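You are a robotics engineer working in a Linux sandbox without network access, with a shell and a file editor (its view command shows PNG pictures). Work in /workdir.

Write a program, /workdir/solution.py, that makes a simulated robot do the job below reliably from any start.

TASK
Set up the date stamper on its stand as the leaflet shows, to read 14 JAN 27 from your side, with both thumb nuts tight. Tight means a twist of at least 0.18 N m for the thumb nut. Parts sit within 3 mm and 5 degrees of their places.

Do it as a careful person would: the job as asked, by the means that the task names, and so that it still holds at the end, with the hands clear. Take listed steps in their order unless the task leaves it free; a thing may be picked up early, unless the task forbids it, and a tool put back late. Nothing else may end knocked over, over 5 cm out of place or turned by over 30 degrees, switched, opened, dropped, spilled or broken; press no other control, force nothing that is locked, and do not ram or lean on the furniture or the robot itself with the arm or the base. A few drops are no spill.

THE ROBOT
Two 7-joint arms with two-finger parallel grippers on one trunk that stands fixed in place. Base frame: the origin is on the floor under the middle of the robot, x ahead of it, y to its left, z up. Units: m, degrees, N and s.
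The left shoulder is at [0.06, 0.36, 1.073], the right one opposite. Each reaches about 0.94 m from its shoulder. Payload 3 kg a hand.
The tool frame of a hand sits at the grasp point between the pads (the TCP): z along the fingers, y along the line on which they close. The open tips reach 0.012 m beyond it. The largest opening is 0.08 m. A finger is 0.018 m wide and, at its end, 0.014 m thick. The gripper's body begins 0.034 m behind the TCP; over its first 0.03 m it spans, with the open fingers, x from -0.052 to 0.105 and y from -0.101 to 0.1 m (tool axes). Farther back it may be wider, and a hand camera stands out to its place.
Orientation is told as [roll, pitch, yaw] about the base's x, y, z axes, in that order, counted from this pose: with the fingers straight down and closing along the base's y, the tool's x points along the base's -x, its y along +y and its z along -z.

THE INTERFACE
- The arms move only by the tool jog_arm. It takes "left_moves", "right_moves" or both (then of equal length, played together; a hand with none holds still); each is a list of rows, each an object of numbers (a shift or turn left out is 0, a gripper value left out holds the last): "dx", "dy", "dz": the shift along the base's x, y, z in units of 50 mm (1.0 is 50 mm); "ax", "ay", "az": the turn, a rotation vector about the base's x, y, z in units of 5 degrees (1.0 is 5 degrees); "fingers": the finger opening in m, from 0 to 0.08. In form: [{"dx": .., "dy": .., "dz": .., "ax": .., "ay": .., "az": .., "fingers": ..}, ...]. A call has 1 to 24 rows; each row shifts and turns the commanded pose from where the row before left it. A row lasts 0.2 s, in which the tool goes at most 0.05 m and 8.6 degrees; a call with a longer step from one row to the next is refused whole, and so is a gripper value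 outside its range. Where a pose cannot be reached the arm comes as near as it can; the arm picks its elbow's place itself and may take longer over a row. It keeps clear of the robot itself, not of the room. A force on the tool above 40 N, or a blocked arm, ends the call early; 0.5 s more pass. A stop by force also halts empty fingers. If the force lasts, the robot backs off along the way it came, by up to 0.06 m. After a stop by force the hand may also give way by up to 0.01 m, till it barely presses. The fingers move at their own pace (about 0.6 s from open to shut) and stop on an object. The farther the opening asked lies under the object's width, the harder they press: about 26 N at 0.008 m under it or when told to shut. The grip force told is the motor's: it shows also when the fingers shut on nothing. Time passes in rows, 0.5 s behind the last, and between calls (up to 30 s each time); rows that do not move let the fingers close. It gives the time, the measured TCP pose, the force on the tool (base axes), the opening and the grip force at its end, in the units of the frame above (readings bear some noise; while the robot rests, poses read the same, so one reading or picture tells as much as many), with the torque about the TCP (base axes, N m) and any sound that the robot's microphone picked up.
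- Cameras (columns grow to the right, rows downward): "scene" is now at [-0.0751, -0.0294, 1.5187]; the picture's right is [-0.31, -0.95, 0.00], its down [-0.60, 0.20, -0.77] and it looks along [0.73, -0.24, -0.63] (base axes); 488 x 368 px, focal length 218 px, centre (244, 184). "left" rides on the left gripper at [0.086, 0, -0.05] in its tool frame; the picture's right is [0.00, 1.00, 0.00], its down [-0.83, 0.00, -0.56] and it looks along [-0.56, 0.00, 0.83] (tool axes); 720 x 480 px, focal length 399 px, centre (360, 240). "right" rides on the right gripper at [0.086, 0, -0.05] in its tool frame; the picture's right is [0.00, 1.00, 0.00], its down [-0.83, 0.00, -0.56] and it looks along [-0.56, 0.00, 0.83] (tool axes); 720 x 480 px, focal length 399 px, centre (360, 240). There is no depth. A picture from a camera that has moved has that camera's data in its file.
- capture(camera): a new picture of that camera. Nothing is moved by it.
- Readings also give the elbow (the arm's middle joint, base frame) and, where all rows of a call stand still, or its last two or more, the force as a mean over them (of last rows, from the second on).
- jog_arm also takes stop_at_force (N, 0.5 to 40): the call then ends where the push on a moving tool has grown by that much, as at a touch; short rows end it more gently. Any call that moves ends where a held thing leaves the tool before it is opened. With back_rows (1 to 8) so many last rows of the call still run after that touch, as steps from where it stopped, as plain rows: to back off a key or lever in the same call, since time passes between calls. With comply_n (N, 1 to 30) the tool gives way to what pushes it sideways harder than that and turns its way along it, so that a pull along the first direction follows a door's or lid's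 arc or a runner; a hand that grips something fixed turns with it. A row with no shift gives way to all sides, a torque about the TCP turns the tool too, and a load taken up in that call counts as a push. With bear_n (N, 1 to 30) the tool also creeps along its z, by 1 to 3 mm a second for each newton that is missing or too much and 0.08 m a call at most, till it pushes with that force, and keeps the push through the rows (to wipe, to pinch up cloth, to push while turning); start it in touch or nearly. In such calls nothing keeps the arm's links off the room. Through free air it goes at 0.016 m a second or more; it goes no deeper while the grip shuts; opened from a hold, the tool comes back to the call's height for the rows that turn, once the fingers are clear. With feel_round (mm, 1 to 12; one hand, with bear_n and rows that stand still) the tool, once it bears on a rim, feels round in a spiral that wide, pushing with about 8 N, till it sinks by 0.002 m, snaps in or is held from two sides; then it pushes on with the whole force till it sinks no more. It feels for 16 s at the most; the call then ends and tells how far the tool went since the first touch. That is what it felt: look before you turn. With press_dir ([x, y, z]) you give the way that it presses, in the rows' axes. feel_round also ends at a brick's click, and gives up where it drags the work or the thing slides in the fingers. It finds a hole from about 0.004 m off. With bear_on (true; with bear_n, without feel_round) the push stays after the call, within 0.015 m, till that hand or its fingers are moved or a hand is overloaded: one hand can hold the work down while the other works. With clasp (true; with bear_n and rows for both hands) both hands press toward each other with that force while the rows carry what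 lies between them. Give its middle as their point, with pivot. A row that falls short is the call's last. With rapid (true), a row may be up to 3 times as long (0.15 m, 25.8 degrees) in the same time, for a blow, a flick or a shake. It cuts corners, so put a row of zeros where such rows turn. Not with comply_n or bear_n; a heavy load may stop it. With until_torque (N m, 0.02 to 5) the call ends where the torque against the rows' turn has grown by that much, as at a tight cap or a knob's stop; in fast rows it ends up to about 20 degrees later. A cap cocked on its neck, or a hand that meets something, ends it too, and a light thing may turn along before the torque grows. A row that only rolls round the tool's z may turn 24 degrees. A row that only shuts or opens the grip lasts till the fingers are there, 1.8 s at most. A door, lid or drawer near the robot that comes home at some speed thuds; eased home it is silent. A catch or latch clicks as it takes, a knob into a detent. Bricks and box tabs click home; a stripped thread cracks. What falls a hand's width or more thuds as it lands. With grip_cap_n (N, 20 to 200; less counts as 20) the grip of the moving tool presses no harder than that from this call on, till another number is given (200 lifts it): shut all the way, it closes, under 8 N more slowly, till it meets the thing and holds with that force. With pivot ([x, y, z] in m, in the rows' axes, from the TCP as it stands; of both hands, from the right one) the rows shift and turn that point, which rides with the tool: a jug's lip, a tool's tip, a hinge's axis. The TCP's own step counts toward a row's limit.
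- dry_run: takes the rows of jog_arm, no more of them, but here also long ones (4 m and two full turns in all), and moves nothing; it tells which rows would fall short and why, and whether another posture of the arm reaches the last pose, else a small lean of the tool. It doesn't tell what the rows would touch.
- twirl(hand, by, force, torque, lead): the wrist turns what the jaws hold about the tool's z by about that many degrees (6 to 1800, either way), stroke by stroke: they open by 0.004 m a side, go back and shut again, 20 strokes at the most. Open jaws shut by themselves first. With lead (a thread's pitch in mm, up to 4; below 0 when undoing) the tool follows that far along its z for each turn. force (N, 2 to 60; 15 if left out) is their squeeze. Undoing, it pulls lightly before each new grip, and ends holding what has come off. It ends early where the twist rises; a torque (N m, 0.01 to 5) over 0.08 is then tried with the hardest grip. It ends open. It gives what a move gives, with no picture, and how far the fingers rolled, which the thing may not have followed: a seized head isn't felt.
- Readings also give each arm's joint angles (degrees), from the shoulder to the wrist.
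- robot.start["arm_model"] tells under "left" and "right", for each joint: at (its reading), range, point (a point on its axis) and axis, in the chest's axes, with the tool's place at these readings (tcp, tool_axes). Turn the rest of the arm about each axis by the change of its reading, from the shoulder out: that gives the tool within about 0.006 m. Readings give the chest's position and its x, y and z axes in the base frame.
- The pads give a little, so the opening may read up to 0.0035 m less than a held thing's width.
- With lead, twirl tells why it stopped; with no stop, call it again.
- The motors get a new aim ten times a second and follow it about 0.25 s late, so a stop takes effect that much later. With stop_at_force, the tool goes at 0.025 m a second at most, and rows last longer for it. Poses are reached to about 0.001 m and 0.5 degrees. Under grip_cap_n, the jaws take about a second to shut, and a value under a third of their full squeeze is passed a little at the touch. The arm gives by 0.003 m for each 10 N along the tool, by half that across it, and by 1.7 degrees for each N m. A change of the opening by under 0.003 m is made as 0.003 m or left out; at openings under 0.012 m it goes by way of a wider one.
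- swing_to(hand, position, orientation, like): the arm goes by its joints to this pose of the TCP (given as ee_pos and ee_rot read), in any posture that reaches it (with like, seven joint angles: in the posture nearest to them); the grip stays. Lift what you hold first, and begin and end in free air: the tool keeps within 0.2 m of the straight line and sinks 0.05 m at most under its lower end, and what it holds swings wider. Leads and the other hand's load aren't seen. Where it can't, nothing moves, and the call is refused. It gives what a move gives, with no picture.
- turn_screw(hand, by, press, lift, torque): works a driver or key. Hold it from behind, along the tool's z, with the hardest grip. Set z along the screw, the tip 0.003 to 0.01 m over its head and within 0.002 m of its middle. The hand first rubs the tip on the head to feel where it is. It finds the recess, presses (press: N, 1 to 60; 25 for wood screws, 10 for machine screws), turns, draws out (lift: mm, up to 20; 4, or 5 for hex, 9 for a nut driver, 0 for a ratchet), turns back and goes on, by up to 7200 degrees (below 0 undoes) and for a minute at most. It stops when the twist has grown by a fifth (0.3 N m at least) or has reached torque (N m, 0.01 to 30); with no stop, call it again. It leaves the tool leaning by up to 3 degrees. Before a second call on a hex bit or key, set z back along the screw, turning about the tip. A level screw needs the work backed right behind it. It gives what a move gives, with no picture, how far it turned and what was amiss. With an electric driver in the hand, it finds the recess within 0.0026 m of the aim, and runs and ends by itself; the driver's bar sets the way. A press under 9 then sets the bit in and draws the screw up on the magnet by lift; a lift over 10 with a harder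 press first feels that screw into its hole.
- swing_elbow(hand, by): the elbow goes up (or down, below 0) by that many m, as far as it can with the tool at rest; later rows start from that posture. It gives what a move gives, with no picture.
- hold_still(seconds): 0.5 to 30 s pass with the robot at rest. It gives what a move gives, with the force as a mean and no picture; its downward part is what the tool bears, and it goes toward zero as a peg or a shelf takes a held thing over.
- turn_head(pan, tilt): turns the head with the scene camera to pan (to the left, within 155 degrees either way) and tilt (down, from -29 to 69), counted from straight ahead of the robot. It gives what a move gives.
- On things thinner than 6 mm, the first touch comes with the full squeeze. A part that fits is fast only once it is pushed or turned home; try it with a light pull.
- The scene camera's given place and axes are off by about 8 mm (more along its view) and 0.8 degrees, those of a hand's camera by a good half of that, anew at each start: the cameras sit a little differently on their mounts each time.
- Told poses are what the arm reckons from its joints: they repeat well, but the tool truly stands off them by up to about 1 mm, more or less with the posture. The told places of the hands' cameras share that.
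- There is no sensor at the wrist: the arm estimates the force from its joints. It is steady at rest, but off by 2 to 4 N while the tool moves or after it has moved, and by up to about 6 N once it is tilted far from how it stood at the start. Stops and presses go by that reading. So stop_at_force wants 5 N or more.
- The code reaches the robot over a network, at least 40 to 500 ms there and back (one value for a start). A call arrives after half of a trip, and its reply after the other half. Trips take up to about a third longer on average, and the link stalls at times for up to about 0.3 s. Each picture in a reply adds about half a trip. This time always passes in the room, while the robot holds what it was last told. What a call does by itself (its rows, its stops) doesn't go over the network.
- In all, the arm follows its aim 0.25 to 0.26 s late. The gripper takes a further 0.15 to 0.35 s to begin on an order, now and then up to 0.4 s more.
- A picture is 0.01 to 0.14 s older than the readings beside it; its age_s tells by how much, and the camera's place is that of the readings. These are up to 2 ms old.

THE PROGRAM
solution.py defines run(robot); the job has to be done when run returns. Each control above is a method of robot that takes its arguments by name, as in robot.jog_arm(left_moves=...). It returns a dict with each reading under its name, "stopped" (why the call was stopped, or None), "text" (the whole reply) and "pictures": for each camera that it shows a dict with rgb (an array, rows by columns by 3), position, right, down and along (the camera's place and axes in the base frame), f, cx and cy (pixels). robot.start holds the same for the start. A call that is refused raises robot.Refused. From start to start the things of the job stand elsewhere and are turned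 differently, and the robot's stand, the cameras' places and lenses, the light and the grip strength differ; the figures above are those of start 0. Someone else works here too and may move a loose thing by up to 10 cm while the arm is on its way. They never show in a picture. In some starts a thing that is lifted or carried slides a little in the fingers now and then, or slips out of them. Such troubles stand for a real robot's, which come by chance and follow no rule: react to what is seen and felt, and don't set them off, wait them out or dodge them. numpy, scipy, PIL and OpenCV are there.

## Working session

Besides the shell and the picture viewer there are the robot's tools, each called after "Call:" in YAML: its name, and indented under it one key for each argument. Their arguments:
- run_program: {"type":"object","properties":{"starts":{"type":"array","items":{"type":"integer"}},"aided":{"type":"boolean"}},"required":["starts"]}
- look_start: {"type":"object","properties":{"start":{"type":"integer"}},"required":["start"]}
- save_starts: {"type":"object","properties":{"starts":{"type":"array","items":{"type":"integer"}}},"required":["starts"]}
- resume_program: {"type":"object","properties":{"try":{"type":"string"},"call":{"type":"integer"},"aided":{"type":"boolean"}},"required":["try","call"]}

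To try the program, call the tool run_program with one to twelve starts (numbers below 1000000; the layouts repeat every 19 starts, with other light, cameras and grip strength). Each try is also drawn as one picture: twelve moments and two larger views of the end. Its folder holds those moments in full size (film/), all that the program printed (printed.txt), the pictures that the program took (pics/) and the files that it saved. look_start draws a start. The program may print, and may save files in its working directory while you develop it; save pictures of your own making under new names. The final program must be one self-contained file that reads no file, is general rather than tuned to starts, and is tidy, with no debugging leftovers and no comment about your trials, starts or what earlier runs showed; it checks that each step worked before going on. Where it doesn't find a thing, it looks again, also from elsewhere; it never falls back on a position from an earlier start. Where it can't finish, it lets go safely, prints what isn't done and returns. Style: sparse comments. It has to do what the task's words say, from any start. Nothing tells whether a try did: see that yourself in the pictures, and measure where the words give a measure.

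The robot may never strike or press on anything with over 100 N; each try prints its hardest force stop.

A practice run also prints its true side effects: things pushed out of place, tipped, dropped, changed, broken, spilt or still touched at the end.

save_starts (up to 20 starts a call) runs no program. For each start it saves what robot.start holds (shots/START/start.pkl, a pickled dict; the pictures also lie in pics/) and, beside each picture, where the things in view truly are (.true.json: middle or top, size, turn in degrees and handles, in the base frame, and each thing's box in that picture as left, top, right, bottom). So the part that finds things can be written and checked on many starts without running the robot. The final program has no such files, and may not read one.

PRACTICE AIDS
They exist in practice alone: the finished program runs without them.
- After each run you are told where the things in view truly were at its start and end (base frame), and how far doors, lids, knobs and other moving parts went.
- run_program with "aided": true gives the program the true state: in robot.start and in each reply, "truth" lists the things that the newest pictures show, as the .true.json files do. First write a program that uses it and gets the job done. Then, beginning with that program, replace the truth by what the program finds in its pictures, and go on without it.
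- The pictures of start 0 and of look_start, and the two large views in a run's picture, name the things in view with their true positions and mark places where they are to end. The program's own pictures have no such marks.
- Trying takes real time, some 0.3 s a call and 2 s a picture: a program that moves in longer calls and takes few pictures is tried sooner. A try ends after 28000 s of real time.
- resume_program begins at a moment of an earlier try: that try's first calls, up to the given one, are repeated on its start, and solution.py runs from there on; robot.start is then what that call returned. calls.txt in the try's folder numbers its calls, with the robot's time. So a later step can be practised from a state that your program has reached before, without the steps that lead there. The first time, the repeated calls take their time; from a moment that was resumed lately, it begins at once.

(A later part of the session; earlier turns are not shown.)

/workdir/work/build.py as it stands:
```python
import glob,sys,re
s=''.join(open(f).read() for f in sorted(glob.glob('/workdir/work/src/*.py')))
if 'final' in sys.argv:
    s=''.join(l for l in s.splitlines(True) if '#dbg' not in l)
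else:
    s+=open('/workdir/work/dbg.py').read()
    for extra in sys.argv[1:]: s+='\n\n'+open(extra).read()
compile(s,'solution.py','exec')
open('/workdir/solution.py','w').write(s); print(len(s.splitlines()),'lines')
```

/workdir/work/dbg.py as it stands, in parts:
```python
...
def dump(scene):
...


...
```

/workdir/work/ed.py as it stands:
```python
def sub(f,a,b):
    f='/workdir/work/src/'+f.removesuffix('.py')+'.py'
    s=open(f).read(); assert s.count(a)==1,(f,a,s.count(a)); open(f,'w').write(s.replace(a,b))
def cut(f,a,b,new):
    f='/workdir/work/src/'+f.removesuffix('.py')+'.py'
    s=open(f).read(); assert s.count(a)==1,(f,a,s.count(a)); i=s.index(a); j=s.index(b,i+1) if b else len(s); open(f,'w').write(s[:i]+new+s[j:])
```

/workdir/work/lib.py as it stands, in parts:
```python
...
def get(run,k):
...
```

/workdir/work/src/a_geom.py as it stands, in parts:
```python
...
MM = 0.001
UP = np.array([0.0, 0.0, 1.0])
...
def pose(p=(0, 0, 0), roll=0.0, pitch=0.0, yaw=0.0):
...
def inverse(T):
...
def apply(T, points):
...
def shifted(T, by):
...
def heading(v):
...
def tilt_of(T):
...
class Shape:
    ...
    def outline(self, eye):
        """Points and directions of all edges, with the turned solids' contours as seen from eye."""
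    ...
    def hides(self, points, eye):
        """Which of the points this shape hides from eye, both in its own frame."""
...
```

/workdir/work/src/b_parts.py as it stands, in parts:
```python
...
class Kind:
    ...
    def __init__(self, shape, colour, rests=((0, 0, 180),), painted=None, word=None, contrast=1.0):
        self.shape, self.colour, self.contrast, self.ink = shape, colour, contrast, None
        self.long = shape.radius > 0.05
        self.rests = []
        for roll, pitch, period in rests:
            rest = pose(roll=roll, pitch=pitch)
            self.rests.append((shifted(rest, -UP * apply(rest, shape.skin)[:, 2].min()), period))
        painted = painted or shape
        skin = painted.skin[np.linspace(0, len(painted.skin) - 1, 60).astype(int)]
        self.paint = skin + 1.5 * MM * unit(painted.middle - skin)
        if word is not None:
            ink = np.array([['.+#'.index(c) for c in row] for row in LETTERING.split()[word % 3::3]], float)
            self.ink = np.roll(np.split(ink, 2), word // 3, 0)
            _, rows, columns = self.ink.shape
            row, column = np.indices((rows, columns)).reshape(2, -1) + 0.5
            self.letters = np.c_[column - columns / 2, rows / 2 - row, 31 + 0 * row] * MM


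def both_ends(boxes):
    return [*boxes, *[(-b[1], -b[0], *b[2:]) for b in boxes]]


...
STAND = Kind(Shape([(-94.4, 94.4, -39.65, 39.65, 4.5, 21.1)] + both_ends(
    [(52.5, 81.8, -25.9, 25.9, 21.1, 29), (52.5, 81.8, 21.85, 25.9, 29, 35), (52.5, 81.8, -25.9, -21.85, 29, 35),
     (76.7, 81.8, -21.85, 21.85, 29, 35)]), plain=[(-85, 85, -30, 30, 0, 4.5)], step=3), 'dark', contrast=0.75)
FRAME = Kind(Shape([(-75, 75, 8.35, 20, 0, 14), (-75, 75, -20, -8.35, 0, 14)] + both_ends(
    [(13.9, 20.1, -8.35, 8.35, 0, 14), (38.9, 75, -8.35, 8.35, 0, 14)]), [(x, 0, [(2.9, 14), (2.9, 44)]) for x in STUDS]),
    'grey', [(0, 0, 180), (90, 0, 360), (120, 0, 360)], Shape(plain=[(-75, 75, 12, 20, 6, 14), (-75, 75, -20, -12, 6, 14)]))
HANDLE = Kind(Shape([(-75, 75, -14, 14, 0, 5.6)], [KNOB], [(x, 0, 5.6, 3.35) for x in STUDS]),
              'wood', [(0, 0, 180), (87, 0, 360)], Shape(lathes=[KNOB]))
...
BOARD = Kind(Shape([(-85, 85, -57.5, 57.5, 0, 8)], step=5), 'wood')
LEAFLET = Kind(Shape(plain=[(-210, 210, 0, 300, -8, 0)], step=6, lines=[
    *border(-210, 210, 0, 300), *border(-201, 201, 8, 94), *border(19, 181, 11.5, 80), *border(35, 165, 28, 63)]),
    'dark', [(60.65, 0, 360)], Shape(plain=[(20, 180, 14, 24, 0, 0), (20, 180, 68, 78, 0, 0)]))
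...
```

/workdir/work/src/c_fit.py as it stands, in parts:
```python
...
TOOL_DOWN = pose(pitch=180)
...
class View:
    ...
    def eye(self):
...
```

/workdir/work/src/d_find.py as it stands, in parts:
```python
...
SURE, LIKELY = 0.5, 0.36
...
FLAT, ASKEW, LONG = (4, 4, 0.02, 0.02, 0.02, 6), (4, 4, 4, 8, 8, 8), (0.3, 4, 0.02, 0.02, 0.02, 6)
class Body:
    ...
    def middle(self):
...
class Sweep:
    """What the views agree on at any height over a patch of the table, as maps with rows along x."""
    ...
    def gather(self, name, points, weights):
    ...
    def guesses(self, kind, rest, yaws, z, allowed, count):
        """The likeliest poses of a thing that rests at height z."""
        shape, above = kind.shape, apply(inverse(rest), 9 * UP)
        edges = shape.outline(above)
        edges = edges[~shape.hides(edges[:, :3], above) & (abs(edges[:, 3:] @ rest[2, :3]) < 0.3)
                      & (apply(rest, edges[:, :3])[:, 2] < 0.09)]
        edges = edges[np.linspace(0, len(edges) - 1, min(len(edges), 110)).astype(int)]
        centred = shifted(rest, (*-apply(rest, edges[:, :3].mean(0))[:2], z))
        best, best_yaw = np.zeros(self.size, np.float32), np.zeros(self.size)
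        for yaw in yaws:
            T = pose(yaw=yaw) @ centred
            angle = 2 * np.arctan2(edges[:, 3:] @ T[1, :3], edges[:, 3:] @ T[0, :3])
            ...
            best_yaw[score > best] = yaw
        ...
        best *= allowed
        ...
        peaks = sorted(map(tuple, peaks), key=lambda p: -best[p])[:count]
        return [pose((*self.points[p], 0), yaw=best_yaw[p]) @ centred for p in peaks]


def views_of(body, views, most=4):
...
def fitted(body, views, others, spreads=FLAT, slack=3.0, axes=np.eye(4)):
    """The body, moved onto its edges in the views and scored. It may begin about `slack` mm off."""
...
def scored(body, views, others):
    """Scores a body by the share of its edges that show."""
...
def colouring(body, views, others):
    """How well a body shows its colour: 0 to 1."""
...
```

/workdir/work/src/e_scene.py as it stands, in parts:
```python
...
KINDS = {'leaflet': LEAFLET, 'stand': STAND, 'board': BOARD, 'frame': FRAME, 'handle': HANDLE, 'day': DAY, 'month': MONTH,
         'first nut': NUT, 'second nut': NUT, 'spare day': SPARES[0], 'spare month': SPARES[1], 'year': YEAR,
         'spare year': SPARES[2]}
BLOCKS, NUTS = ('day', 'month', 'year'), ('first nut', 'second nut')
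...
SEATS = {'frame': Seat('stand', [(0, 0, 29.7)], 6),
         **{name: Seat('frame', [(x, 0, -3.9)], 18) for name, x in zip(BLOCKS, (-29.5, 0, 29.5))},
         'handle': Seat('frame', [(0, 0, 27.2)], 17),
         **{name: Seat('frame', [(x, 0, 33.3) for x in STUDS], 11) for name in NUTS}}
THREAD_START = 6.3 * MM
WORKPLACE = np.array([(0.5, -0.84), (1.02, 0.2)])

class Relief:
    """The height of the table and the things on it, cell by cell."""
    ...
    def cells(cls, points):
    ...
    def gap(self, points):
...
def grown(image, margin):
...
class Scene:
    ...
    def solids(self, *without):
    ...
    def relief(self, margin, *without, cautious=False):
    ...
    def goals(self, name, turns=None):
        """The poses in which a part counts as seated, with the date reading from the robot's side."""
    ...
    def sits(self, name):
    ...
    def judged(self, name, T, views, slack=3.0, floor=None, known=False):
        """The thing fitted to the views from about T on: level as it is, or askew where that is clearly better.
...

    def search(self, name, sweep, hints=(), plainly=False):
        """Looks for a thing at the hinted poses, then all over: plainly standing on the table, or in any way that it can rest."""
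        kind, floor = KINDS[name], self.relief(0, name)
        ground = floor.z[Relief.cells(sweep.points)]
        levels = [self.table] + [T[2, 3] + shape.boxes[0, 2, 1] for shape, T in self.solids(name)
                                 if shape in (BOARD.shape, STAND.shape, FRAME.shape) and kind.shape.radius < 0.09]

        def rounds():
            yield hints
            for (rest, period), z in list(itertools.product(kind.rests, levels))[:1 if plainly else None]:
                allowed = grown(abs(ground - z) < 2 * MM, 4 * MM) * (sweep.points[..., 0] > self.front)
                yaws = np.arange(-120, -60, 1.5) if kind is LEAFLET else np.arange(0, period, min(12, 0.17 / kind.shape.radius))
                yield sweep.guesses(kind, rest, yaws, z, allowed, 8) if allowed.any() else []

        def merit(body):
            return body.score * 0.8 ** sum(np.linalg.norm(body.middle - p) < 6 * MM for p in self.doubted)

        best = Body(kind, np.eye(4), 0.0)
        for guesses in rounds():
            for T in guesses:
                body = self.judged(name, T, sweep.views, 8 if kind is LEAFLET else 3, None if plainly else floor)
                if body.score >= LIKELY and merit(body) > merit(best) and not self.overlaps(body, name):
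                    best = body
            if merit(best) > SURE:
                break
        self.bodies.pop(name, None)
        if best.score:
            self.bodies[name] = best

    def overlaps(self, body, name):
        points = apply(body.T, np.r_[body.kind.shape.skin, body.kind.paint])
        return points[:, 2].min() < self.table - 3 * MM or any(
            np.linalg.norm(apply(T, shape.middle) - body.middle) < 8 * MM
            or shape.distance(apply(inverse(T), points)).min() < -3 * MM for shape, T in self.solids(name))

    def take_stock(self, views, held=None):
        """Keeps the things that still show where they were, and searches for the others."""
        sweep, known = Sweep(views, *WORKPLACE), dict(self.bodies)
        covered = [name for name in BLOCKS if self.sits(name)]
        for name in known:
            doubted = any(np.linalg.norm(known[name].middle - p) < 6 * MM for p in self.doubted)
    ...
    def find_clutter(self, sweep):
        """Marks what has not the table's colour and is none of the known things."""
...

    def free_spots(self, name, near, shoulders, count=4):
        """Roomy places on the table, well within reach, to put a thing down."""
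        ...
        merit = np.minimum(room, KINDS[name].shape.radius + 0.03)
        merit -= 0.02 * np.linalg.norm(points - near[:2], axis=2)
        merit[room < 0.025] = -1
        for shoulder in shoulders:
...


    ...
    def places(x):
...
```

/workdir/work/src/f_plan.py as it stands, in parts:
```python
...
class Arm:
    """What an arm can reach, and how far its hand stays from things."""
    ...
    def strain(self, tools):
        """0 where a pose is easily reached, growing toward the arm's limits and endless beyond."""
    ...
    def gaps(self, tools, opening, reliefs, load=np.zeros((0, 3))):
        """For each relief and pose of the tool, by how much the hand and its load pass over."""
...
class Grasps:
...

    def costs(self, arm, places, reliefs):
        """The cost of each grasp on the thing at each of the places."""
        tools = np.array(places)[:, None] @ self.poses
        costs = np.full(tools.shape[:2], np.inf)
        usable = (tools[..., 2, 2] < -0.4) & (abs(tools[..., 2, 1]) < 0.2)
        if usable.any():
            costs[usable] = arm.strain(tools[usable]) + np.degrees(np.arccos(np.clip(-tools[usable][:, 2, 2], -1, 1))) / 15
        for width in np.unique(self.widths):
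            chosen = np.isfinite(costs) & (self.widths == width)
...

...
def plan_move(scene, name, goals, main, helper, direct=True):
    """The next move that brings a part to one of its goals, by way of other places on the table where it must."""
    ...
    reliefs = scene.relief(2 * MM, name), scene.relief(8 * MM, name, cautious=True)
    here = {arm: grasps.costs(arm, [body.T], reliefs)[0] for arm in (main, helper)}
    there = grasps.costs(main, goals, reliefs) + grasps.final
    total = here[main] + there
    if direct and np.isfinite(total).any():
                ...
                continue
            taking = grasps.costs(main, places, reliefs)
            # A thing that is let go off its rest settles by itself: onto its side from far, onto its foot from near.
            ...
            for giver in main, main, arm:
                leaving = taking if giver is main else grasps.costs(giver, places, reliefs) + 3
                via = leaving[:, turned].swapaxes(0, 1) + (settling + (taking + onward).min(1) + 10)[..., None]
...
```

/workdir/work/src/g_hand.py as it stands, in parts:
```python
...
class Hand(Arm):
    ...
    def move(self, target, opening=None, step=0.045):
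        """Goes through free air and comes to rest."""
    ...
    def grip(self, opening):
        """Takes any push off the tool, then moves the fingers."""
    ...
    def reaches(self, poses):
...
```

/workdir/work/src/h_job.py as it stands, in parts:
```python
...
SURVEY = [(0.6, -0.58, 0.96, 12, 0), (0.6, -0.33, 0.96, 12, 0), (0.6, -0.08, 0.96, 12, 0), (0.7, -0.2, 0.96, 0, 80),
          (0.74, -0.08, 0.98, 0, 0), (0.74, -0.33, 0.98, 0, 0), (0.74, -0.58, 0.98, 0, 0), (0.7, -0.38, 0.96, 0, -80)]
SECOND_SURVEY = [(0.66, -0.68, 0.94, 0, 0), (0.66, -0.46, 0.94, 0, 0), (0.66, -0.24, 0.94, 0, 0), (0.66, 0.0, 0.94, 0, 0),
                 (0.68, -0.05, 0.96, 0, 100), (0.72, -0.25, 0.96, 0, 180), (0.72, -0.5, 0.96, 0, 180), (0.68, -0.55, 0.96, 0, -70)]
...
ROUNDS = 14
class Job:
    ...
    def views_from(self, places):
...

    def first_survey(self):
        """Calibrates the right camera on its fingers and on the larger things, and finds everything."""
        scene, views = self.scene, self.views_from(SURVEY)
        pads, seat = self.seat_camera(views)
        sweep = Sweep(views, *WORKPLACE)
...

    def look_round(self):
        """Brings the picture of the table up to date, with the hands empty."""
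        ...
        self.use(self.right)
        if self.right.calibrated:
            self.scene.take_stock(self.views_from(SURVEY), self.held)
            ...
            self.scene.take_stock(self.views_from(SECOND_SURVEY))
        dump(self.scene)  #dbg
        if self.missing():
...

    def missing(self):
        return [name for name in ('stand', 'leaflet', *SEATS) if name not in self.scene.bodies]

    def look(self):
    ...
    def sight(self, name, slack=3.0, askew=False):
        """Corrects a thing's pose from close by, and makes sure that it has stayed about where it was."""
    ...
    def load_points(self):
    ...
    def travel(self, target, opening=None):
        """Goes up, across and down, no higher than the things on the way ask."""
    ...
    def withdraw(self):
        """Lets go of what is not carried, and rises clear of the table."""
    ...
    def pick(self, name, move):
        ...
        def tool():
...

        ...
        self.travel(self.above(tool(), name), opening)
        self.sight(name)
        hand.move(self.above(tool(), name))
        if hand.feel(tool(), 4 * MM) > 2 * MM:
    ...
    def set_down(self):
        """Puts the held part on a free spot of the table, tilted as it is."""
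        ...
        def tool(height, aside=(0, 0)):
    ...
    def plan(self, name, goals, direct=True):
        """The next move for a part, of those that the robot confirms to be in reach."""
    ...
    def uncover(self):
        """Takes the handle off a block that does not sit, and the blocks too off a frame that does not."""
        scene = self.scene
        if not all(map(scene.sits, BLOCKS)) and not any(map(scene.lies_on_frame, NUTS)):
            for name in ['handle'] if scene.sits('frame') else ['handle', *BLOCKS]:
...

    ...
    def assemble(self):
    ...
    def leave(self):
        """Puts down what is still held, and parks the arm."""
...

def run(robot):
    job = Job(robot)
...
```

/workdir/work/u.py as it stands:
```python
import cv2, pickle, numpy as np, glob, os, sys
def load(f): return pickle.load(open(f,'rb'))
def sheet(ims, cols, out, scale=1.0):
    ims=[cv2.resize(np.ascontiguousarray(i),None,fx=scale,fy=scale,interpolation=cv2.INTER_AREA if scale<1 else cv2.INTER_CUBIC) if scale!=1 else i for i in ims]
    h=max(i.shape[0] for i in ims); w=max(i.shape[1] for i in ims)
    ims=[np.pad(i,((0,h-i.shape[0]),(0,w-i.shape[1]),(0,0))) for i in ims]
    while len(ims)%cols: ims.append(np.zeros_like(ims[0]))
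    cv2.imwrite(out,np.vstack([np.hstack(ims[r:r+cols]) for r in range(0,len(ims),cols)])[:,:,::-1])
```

View /workdir/work/v0.png

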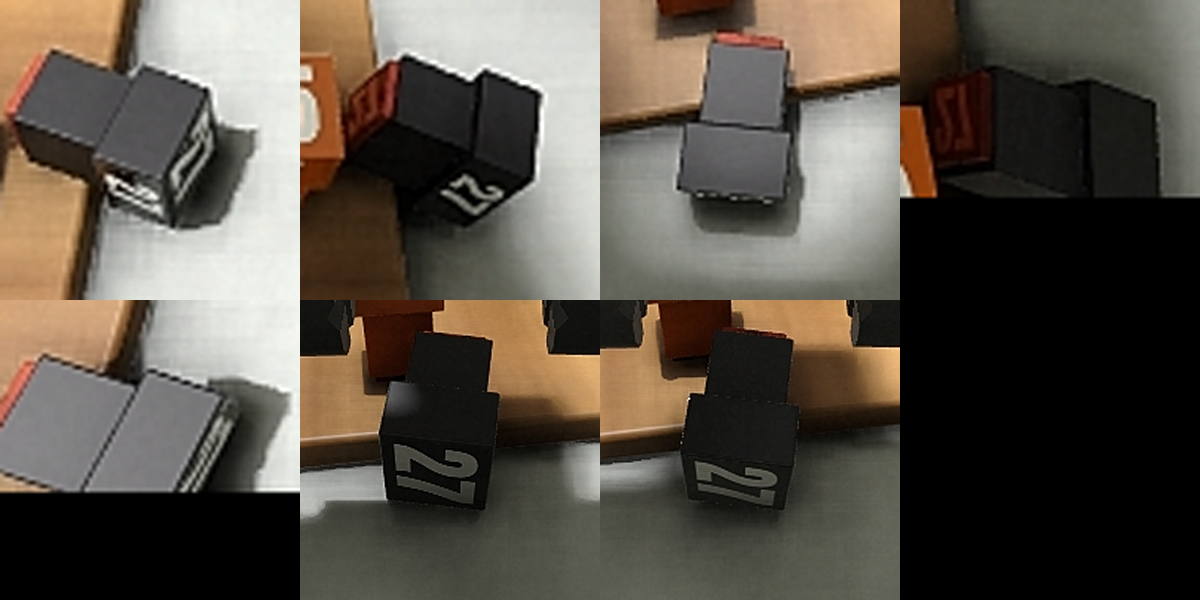

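```bash
cd /workdir/work; grep "table" ../runs/024_start34/log.txt | grep -o "; year.*"; cat > t6.py <<'E'
from lib import *
def guesses(self, kind, rest, yaws, z, allowed, count, steep=0.3):
        shape, above = kind.shape, apply(inverse(rest), 9 * UP)
        edges = shape.outline(above)
        edges = edges[~shape.hides(edges[:, :3], above) & (abs(edges[:, 3:] @ rest[2, :3]) < steep)
                      & (apply(rest, edges[:, :3])[:, 2] < 0.09)]
        edges = edges[np.linspace(0, len(edges) - 1, min(len(edges), 110)).astype(int)]
        centred = shifted(rest, (*-apply(rest, edges[:, :3].mean(0))[:2], z))
        best, best_yaw = np.zeros(self.size, np.float32), np.zeros(self.size)
        for yaw in yaws:
            T = pose(yaw=yaw) @ centred
            angle = 2 * np.arctan2(edges[:, 3:] @ T[1, :3], edges[:, 3:] @ T[0, :3])
            score = self.gather('edges', apply(T, edges[:, :3]), np.c_[np.cos(angle), np.sin(angle)])
            score *= np.minimum(2 * self.gather(kind.colour, apply(T, kind.paint[::3]), np.ones((20, 1))), 1)
            best_yaw[score > best] = yaw
            np.maximum(best, score, out=best)
        best *= allowed
        peaks = np.argwhere((best == ndimage.maximum_filter(best, 7)) & (best > max(0.02, 0.4 * best.max())))
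        peaks = sorted(map(tuple, peaks), key=lambda p: -best[p])[:count]
        return [(best[p],pose((*self.points[p], 0), yaw=best_yaw[p]) @ centred) for p in peaks]
run,k,name=sys.argv[1],int(sys.argv[2]),sys.argv[3]
d,v,j,sc=get(run,k); V=[get(run,i)[1] for i in range(k-8,k)]
b=sc.bodies[name]; kind=b.kind; others=sc.solids(name)
print('found',b.middle*1000,b.T[2,:3],scored(b,views_of(b,V),others).score)
t=time.time(); sw=Sweep(views_of(b,V,5),b.middle[:2]-0.03,b.middle[:2]+0.03); G=[]
for p in range(-80,81,20):
    for r in np.linspace(0,180,int(round(9*np.cos(np.radians(p))))+1):
        rest=pose(roll=r,pitch=p); rest=shifted(rest,-UP*apply(rest,kind.shape.skin)[:,2].min())
        G+=guesses(sw,kind,rest,range(0,360,15),sc.table,1,1,float(sys.argv[4]))
G.sort(key=lambda g:-g[0]); print(time.time()-t,len(G))
for s,T in G[:14]:
    f=fitted(Body(kind,T),V,others,ASKEW,3); f=fitted(f,V,others,ASKEW,1.5)
    print(f'{s:.3f}',T[2,:3],'->',f'{f.score:.2f}',f.middle*1000,f.T[2,:3],f'{colouring(f,V,others):.2f}',f'{sc.relief(0,name).gap(apply(f.T,kind.shape.skin))*1000:.1f}')
print(time.time()-t)
E
python3 t6.py 024_start34 46 year 0.8; python3 t6.py 024_start34 55 year 0.6
```

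```text
; year 0.95; spare year 0.86;
; year 0.40;
; year 0.37;
; year 0.41;
; year 0.41;
; year 0.37;
; year 0.40;
found [ 679.34 -188.91  739.92] [0.   0.99 0.16] 0.4032301262728353
1.409358024597168 62
0.302 [-0.34  0.36 -0.87] -> 0.35 [ 679.11 -192.32  750.05] [-0.25  0.   -0.97] 1.00 2.3
0.285 [0.   0.98 0.17] -> 0.48 [ 679.97 -186.75  742.26] [ 0.12  0.99 -0.07] 1.00 -4.2
0.277 [-0.98  0.    0.17] -> 0.54 [ 679.86 -185.53  744.91] [-0.98 -0.01 -0.21] 1.00 -0.2
0.255 [0.34 0.87 0.36] -> 0.49 [ 679.54 -188.04  740.59] [0.12 0.99 0.07] 1.00 -7.3
0.251 [ 0.34  0.   -0.94] -> 0.35 [ 679.28 -192.08  750.65] [ 0.24  0.   -0.97] 1.00 2.9
0.249 [-0.34  0.36  0.87] -> 0.42 [ 678.61 -194.4   745.17] [-0.18  0.4   0.9 ] 1.00 -3.2
0.246 [0.34 0.36 0.87] -> 0.40 [ 679.11 -194.27  742.48] [0.48 0.21 0.85] 1.00 -6.2
0.244 [0.98 0.   0.17] -> 0.60 [ 679.32 -184.89  745.27] [ 0.96  0.04 -0.28] 0.98 -0.3
0.243 [-0.87  0.29  0.4 ] -> 0.50 [ 680.15 -188.09  740.84] [-0.99  0.13  0.06] 1.00 -7.8
0.237 [0.98 0.17 0.  ] -> 0.61 [ 678.89 -184.86  745.45] [ 0.96  0.09 -0.27] 0.96 -0.1
0.237 [ 0.98  0.   -0.17] -> 0.60 [ 679.32 -184.9   745.27] [ 0.96  0.04 -0.28] 0.97 -0.3
0.237 [ 0.87  0.   -0.5 ] -> 0.58 [ 679.45 -184.88  745.23] [ 0.96  0.03 -0.28] 0.98 -0.4
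0.236 [-0.34  0.   -0.94] -> 0.35 [ 679.31 -192.06  750.71] [-0.24 -0.01 -0.97] 1.00 2.9
0.233 [-0.34  0.87  0.36] -> 0.42 [ 677.95 -188.55  744.56] [-0.16  0.99  0.05] 1.00 -3.4
3.0302035808563232
found [ 677.71 -197.18  745.58] [-0. -0. -1.] 0.3688648908485259
1.265207052230835 62
0.333 [ 0.64  0.   -0.77] -> 0.38 [ 678.99 -192.71  749.16] [ 0.32  0.   -0.95] 1.00 0.9
0.320 [ 0.64  0.33 -0.69] -> 0.36 [ 678.38 -192.98  749.22] [ 0.41  0.13 -0.91] 1.00 -0.6
0.319 [-0.34  0.36 -0.87] -> 0.37 [ 679.07 -192.45  749.2 ] [-0.29 -0.   -0.96] 1.00 1.1
0.314 [-0.64  0.33 -0.69] -> 0.41 [ 679.02 -192.15  747.3 ] [-0.42  0.01 -0.91] 1.00 -1.5
0.308 [-0.64  0.   -0.77] -> 0.38 [ 679.01 -192.72  749.31] [-0.31 -0.   -0.95] 1.00 1.1
0.301 [ 0.34  0.66 -0.66] -> 0.39 [ 677.74 -194.98  748.08] [ 0.04  0.68 -0.73] 1.00 -0.8
0.300 [ 0.98  0.   -0.17] -> 0.58 [ 679.8  -184.83  745.02] [ 0.96  0.01 -0.28] 1.00 -0.8
0.297 [0.34 0.36 0.87] -> 0.42 [ 679.26 -193.98  745.12] [0.4 0.2 0.9] 1.00 -3.5
0.296 [ 0.    0.64 -0.77] -> 0.39 [ 678.93 -196.12  740.29] [-0.03  0.78 -0.63] 1.00 -7.9
0.286 [-0.98  0.    0.17] -> 0.58 [ 679.8  -184.83  745.03] [-0.96 -0.01 -0.28] 1.00 -0.8
0.280 [0.   0.98 0.17] -> 0.48 [ 679.55 -186.5   741.97] [ 0.11  0.99 -0.08] 1.00 -4.3
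0.276 [ 0.    0.98 -0.17] -> 0.56 [ 679.47 -184.92  745.29] [ 0.    0.96 -0.28] 1.00 0.3
0.270 [0.98 0.   0.17] -> 0.58 [ 679.77 -184.83  745.02] [ 0.96  0.01 -0.28] 1.00 -0.7
0.262 [ 0.87  0.   -0.5 ] -> 0.59 [ 679.63 -184.82  745.07] [ 0.96  0.03 -0.28] 1.00 -0.6
2.911958932876587
```

```bash
cd /workdir/work; python3 - <<'E'
from ed import *
cut('b_parts','''        self.long = shape.radius''','''        painted = painted or shape''','''        self.long = shape.radius > 0.05
        self.rests = [(self.lying(roll, pitch), period) for roll, pitch, period in rests]
''')
sub('b_parts','''

def both_ends(boxes):''','''
    def lying(self, roll, pitch):
        T = pose(roll=roll, pitch=pitch)
        return shifted(T, -UP * apply(T, self.shape.skin)[:, 2].min())

    def leanings(self):
        """The ways in which it may have come to lie against something."""
        return [self.lying(roll, pitch) for pitch in np.arange(-4, 5) * (7 if self.long else 20)
                for roll in np.linspace(0, 180, round(9 * np.cos(np.radians(pitch))) + 1)]


def both_ends(boxes):''')
sub('d_find','''"""The likeliest poses of a thing that rests at height z."""''','''"""The likeliest poses, each with its merit, of a thing that rests at height z."""''')
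sub('d_find','rest[2, :3]) < 0.3)','rest[2, :3]) < 0.7)')
sub('d_find','''        return [pose((*self.points[p], 0), yaw=best_yaw[p]) @ centred for p in peaks]''','''        return [(best[p], pose((*self.points[p], 0), yaw=best_yaw[p]) @ centred) for p in peaks]''')
cut('e_scene','''    def search(self''','''    def overlaps''','''    def search(self, name, sweep, hints=(), plainly=False):
        """Looks for a thing at the hinted poses, then all over: plainly standing on the table, or however it can lie."""
        kind, floor, found = KINDS[name], self.relief(0, name), []
        ground = floor.z[Relief.cells(sweep.points)]
        levels = [self.table] + [T[2, 3] + shape.boxes[0, 2, 1] for shape, T in self.solids(name)
                                 if shape in (BOARD.shape, STAND.shape, FRAME.shape, HANDLE.shape) and name in SEATS]

        def rounds():
            yield hints
            for (rest, period), z in list(itertools.product(kind.rests, levels))[:1 if plainly else None]:
                allowed = grown(abs(ground - z) < 2 * MM, 4 * MM) * (sweep.points[..., 0] > self.front)
                yaws = np.arange(-120, -60, 1.5) if kind is LEAFLET else np.arange(0, period, min(12, 0.17 / kind.shape.radius))
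                yield [T for _, T in sweep.guesses(kind, rest, yaws, z, allowed, 8)] if allowed.any() else []
            suspects = list(found) if name in SEATS and not plainly else []
            for _ in range(3):
                if suspects:
                    suspect = max(suspects, key=merit)
                    suspects = [b for b in suspects if np.linalg.norm(b.middle - suspect.middle) > 25 * MM]
                    yield self.leaning_poses(name, suspect, sweep.views, floor)

        def merit(body):
            return body.score * 0.8 ** sum(np.linalg.norm(body.middle - p) < 6 * MM for p in self.doubted)

        best = Body(kind, np.eye(4), 0.0)
        for guesses in rounds():
            for T in guesses:
                body = self.judged(name, T, sweep.views, 8 if kind is LEAFLET else 3, None if plainly else floor)
                found += [body] if body.score else []
                if body.score >= LIKELY and merit(body) > merit(best) + 0.01 and not self.overlaps(body, name):
                    best = body
            if merit(best) > (SURE if tilt_of(best.T) < 5 or kind is LEAFLET else SURE + 0.1):
                break
        self.bodies.pop(name, None)
        if best.score:
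            self.bodies[name] = best

    def leaning_poses(self, name, suspect, views, floor):
        """Poses near a rough find in which the thing would lean on something."""
        kind, middle, views = suspect.kind, suspect.middle[:2], views_of(suspect, views, 5)
        sweep = Sweep(views, middle - 0.03, middle + 0.03)
        yaws = heading(suspect.T[:, 0]) + np.r_[-12:13:2, 168:193:2] if kind.long else range(0, 360, 15)
        top = min(floor.z[Relief.cells(sweep.points)].max(), self.table + 0.06)
        guesses = [guess for z in np.arange(self.table, top + 2 * MM, 7 * MM) for rest in kind.leanings()
                   for guess in sweep.guesses(kind, rest, yaws, z, 1, 1)]
        poses = [fitted(Body(kind, T), views, self.solids(name), ASKEW).T for _, T in sorted(guesses, key=lambda g: -g[0])[:30]]
        return [T for T in poses if floor.gap(apply(T, kind.shape.skin)) < 2.5 * MM]

''')
sub('e_scene','''        merit -= 0.02 * np.linalg.norm(points - near[:2], axis=2)
''','''        merit += 0.15 * np.minimum(points[..., 0] - self.front, 0.15) - 0.02 * np.linalg.norm(points - near[:2], axis=2)
''')
sub('e_scene','near, shoulders, count=4','near, shoulders, count=5')
sub('f_plan','''    def costs(self, arm, places, reliefs):
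        """The cost of each grasp on the thing at each of the places."""''','''    def costs(self, arm, places, reliefs, front):
        """The cost of each grasp on the thing at each of the places."""''')
sub('f_plan','''(abs(tools[..., 2, 1]) < 0.2)''','''(abs(tools[..., 2, 1]) < 0.55)''')
sub('f_plan','''        for width in np.unique(self.widths):''','''        # What slips out near the table's edge, or out of fingers that point to it, may fall to the floor.
        costs += np.clip(5 - (tools[..., 0, 3] + 0.12 * tools[..., 0, 2] - front) / 0.03, 0, 10)
        for width in np.unique(self.widths):''')
sub('f_plan','''    here = {arm: grasps.costs(arm, [body.T], reliefs)[0] for arm in (main, helper)}
    there = grasps.costs(main, goals, reliefs) + grasps.final
''','''    costs = functools.partial(grasps.costs, reliefs=reliefs, front=scene.front)
    here = {arm: costs(arm, [body.T])[0] for arm in (main, helper)}
    there = costs(main, goals) + grasps.final
''')
sub('f_plan','taking = grasps.costs(main, places, reliefs)','taking = costs(main, places)')
sub('f_plan','grasps.costs(giver, places, reliefs) + 3','costs(giver, places) + 3')
sub('h_job','''        self.sight(name)
        hand.move(self.above(tool(), name))''','''        self.sight(name, askew=tilt_of(scene.bodies[name].T) > 3)
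        hand.move(self.above(tool(), name))''')
E
cat > t7.py <<'E'
from lib import *
def log(*a): pass
for a in sys.argv[1:]:
    run,k,name=a.split(':'); k=int(k)
    d,v,j,sc=get(run,k); V=[get(run,i)[1] for i in range(k-8,k)]; sc.bodies.pop(name,None); t=time.time()
    sc.search(name,Sweep(V,*WORKPLACE)); b=sc.bodies.get(name)
    print(a,f'{time.time()-t:.0f}s',b and (round(b.score,2),b.middle*1000,b.T[2,:3]))
    if b:
        sc.find_clutter(Sweep(V,*WORKPLACE)); t=time.time()
        for _ in range(4):
            m=plan_move(sc,name,sc.goals(name),Arm('right'),Arm('left'))
            if m is None: print('   no plan'); break
            t0=sc.bodies[name].T@m.grasp
            print('   ',m.arm.side,f'{m.cost:.1f}','take z',t0[:3,2],'put z',m.tool[:3,2],m.place[:3,3],f'rest {tilt_of(m.place):.0f} {time.time()-t:.0f}s'); sc.bodies[name].T=m.place
            if m.final: break
E
python3 t7.py 024_start34:46:year 024_start34:55:year 024_start34:64:year 024_start36:37:day 024_start36:20:frame 024_start37:31:month 024_start36:49:day
```

```text
024_start34:46:year 66s (np.float64(0.59), array([ 678.94, -184.86,  745.36]), array([ 0.96,  0.08, -0.27]))
    right 32.0 take z [-0.05  0.12 -0.99] put z [-0.   -0.29 -0.96] [ 0.7  -0.45  0.74] rest 83 2s
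    right 18.9 take z [-0.    0.39 -0.92] put z [ 0.75  0.43 -0.5 ] [ 0.7  -0.46  0.73] rest 0 3s
    right 2.6 take z [-0. -0. -1.] put z [ 0.  0. -1.] [ 0.77 -0.35  0.76] rest 0 3s
024_start34:55:year 64s (np.float64(0.59), array([ 678.77, -184.46,  745.87]), array([ 0.96,  0.13, -0.26]))
    right 33.6 take z [-0.15 -0.05 -0.99] put z [-0.   -0.45 -0.89] [ 0.7  -0.45  0.74] rest 83 2s
    right 18.9 take z [-0.    0.39 -0.92] put z [ 0.75  0.43 -0.5 ] [ 0.7  -0.46  0.73] rest 0 3s
    right 2.6 take z [-0. -0. -1.] put z [ 0.  0. -1.] [ 0.77 -0.35  0.76] rest 0 3s
024_start34:64:year 65s (np.float64(0.59), array([ 679.33, -184.83,  745.2 ]), array([ 0.96,  0.04, -0.28]))
    right 32.0 take z [-0.01  0.12 -0.99] put z [-0.   -0.29 -0.96] [ 0.7  -0.45  0.74] rest 83 2s
    right 18.9 take z [-0.    0.39 -0.92] put z [ 0.75  0.43 -0.5 ] [ 0.7  -0.46  0.73] rest 0 2s
    right 2.6 take z [-0. -0. -1.] put z [ 0.  0. -1.] [ 0.77 -0.35  0.76] rest 0 2s
024_start36:37:day 3s (np.float64(0.63), array([674.24,  28.87, 739.55]), array([-0.  ,  0.99,  0.16]))
    right 19.4 take z [ 0.43  0.08 -0.9 ] put z [ 0.71  0.41 -0.57] [ 0.72 -0.58  0.73] rest 0 1s
    right 1.6 take z [-0.  0. -1.] put z [-0.  0. -1.] [ 0.68 -0.4   0.76] rest 0 1s
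024_start36:20:frame 2s (np.float64(0.69), array([ 610.63, -238.55,  755.15]), array([-0.  ,  0.19,  0.98]))
    right 8.5 take z [-0.1   0.16 -0.98] put z [-0.  0. -1.] [ 0.67 -0.43  0.76] rest 0 0s
024_start37:31:month 4s (np.float64(0.63), array([907.33, -10.76, 739.36]), array([0.  , 0.99, 0.16]))
   no plan
024_start36:49:day 16s (np.float64(0.53), array([724.33, 212.95, 754.42]), array([ 0.1 ,  0.07, -0.99]))
   no plan
```

```bash
cd /workdir/work; python3 - <<'E'
from ed import *
cut('e_scene','''        def rounds():''','''    def leaning_poses''','''        def merit(body):
            return body.score * 0.8 ** sum(np.linalg.norm(body.middle - p) < 6 * MM for p in self.doubted)

        def weigh(poses):
            bodies = [self.judged(name, T, sweep.views, 8 if kind is LEAFLET else 3, None if plainly else floor) for T in poses]
            found.extend(body for body in bodies if body.score)
            likely = [body for body in bodies if body.score >= LIKELY and not self.overlaps(body, name)]
            return max([best, *likely], key=lambda body: merit(body) + 0.01 * (body is best))

        def certain():
            return merit(best) > (SURE + 0.1 if tilt_of(best.T) > 5 and name in SEATS else SURE)

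        best = Body(kind, np.eye(4), 0.0)
        best = weigh(hints)
        for (rest, period), z in list(itertools.product(kind.rests, levels))[:1 if plainly else None]:
            allowed = grown(abs(ground - z) < 2 * MM, 4 * MM) * (sweep.points[..., 0] > self.front)
            yaws = np.arange(-120, -60, 1.5) if kind is LEAFLET else np.arange(0, period, min(12, 0.17 / kind.shape.radius))
            if allowed.any() and not certain():
                best = weigh(T for _, T in sweep.guesses(kind, rest, yaws, z, allowed, 8))
        suspects = list(found) if name in SEATS and not plainly and not certain() else []
        for _ in range(3):
            if suspects:
                suspect = max(suspects, key=merit)
                best = weigh(self.leaning_poses(name, suspect, sweep.views, floor))
                suspects = [b for b in suspects if np.linalg.norm(b.middle - suspect.middle) > 25 * MM and merit(best) < SURE]
        self.bodies.pop(name, None)
        if best.score:
            self.bodies[name] = Body(kind, best.T, merit(best))

''')
sub('e_scene','(1.02, 0.2)','(1.02, 0.17)')
cut('h_job','''        if self.right.calibrated:''','''        dump(self.scene)''','''        views = self.views_from(SURVEY)
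        if self.right.calibrated:
            self.scene.take_stock(views, self.held)
        else:
            self.first_stock(views)
        if self.missing(SURE):
            self.scene.take_stock(views + self.views_from(SECOND_SURVEY), self.held)
        if self.held:
            self.set_down()
''')
sub('h_job','''    def first_survey(self):''','''    def first_stock(self, views):''')
sub('h_job','''        scene, views = self.scene, self.views_from(SURVEY)
''','''        scene = self.scene
''')
sub('h_job','''    def missing(self):
        return [name for name in ('stand', 'leaflet', *SEATS) if name not in self.scene.bodies]
''','''    def missing(self, least=0.0):
        seen = [name for name, body in self.scene.bodies.items() if body.score >= least]
        return [name for name in ('stand', 'leaflet', *SEATS) if name not in seen and name != self.held]
''')
cut('h_job','''def run(robot):''',None,'''    def work(self):
        self.left.move(self.left.home)
        for _ in range(ROUNDS):
            try:
                self.look_round()
                return self.assemble()
            except (Surprise, self.hand.robot.Refused) as surprise:
                print('Looking again:', surprise)
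                log('SURPRISE', surprise)  #dbg
                if _ >= MAX_ROUNDS: break  #dbg


def run(robot):
    job = Job(robot)
    before(job)  #dbg
    job.work()
    job.leave()
    undone = [f'the {name} is not seated' for name in SEATS if not job.scene.sits(name)]
    undone += [f'the {name} is not tight' for name in NUTS if name not in job.tight]
    print('Not done: ' + '; '.join(undone) if undone else 'The stamper is set up, and both nuts are tight.')
''')
sub('h_job','''                step()


    def work''','''                step()

    def work''')
E
cat >> dbg.py <<'E'


def before(job):
    pass
E
cat > drop.py <<'E'
def before(job):
    hand = job.right
    rng = np.random.default_rng(int(abs(hand.robot.start['pictures']['scene']['position'][0]) * 1e6))
    job.left.move(job.left.home)
    job.look_round()
    names = [str(n) for n in rng.choice(['day', 'month', 'year', 'first nut', 'second nut', 'handle', 'frame'], 4, replace=False)]
    for name in names:
        try:
            move = job.plan(name, job.scene.goals(name))
            if move is None or move.arm is not hand:
                continue
            job.pick(name, move)
            for _ in range(200):
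                t = pose((rng.uniform(0.65, 0.78), rng.uniform(-0.6, -0.05), 0.83), yaw=rng.uniform(-90, 90)) @ pose(pitch=-rng.uniform(0, 45)) @ TOOL_DOWN
                r = job.scene.relief(8 * MM, cautious=True)
                if np.isfinite(hand.strain(t[None])[0]) and 0.012 < hand.gaps(t[None], 0.08, [r], job.load_points())[0, 0] and hand.reaches([t]):
                    break
            job.travel(t)
            log('DROP', name, t[:3, 3], t[:3, 2])
            hand.grip(0.08)
            job.held = None
            job.withdraw()
        except Surprise as s:
            log('drop test', s)
            job.look_round()


Job.tighten = lambda self, name: None
_run_down = Job.run_down
Job.run_down = lambda self, name: None
MAX_ROUNDS = 5
E
python3 t7.py 024_start34:46:year 024_start36:49:day; python3 build.py drop.py
```

```text
024_start34:46:year 67s (np.float64(0.59), array([ 678.94, -184.86,  745.36]), array([ 0.96,  0.08, -0.27]))
    right 32.0 take z [-0.05  0.12 -0.99] put z [-0.   -0.29 -0.96] [ 0.7  -0.45  0.74] rest 83 2s
    right 18.9 take z [-0.    0.39 -0.92] put z [ 0.75  0.43 -0.5 ] [ 0.7  -0.46  0.73] rest 0 2s
    right 2.6 take z [-0. -0. -1.] put z [ 0.  0. -1.] [ 0.77 -0.35  0.76] rest 0 2s
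024_start36:49:day 9s None
1692 lines
```

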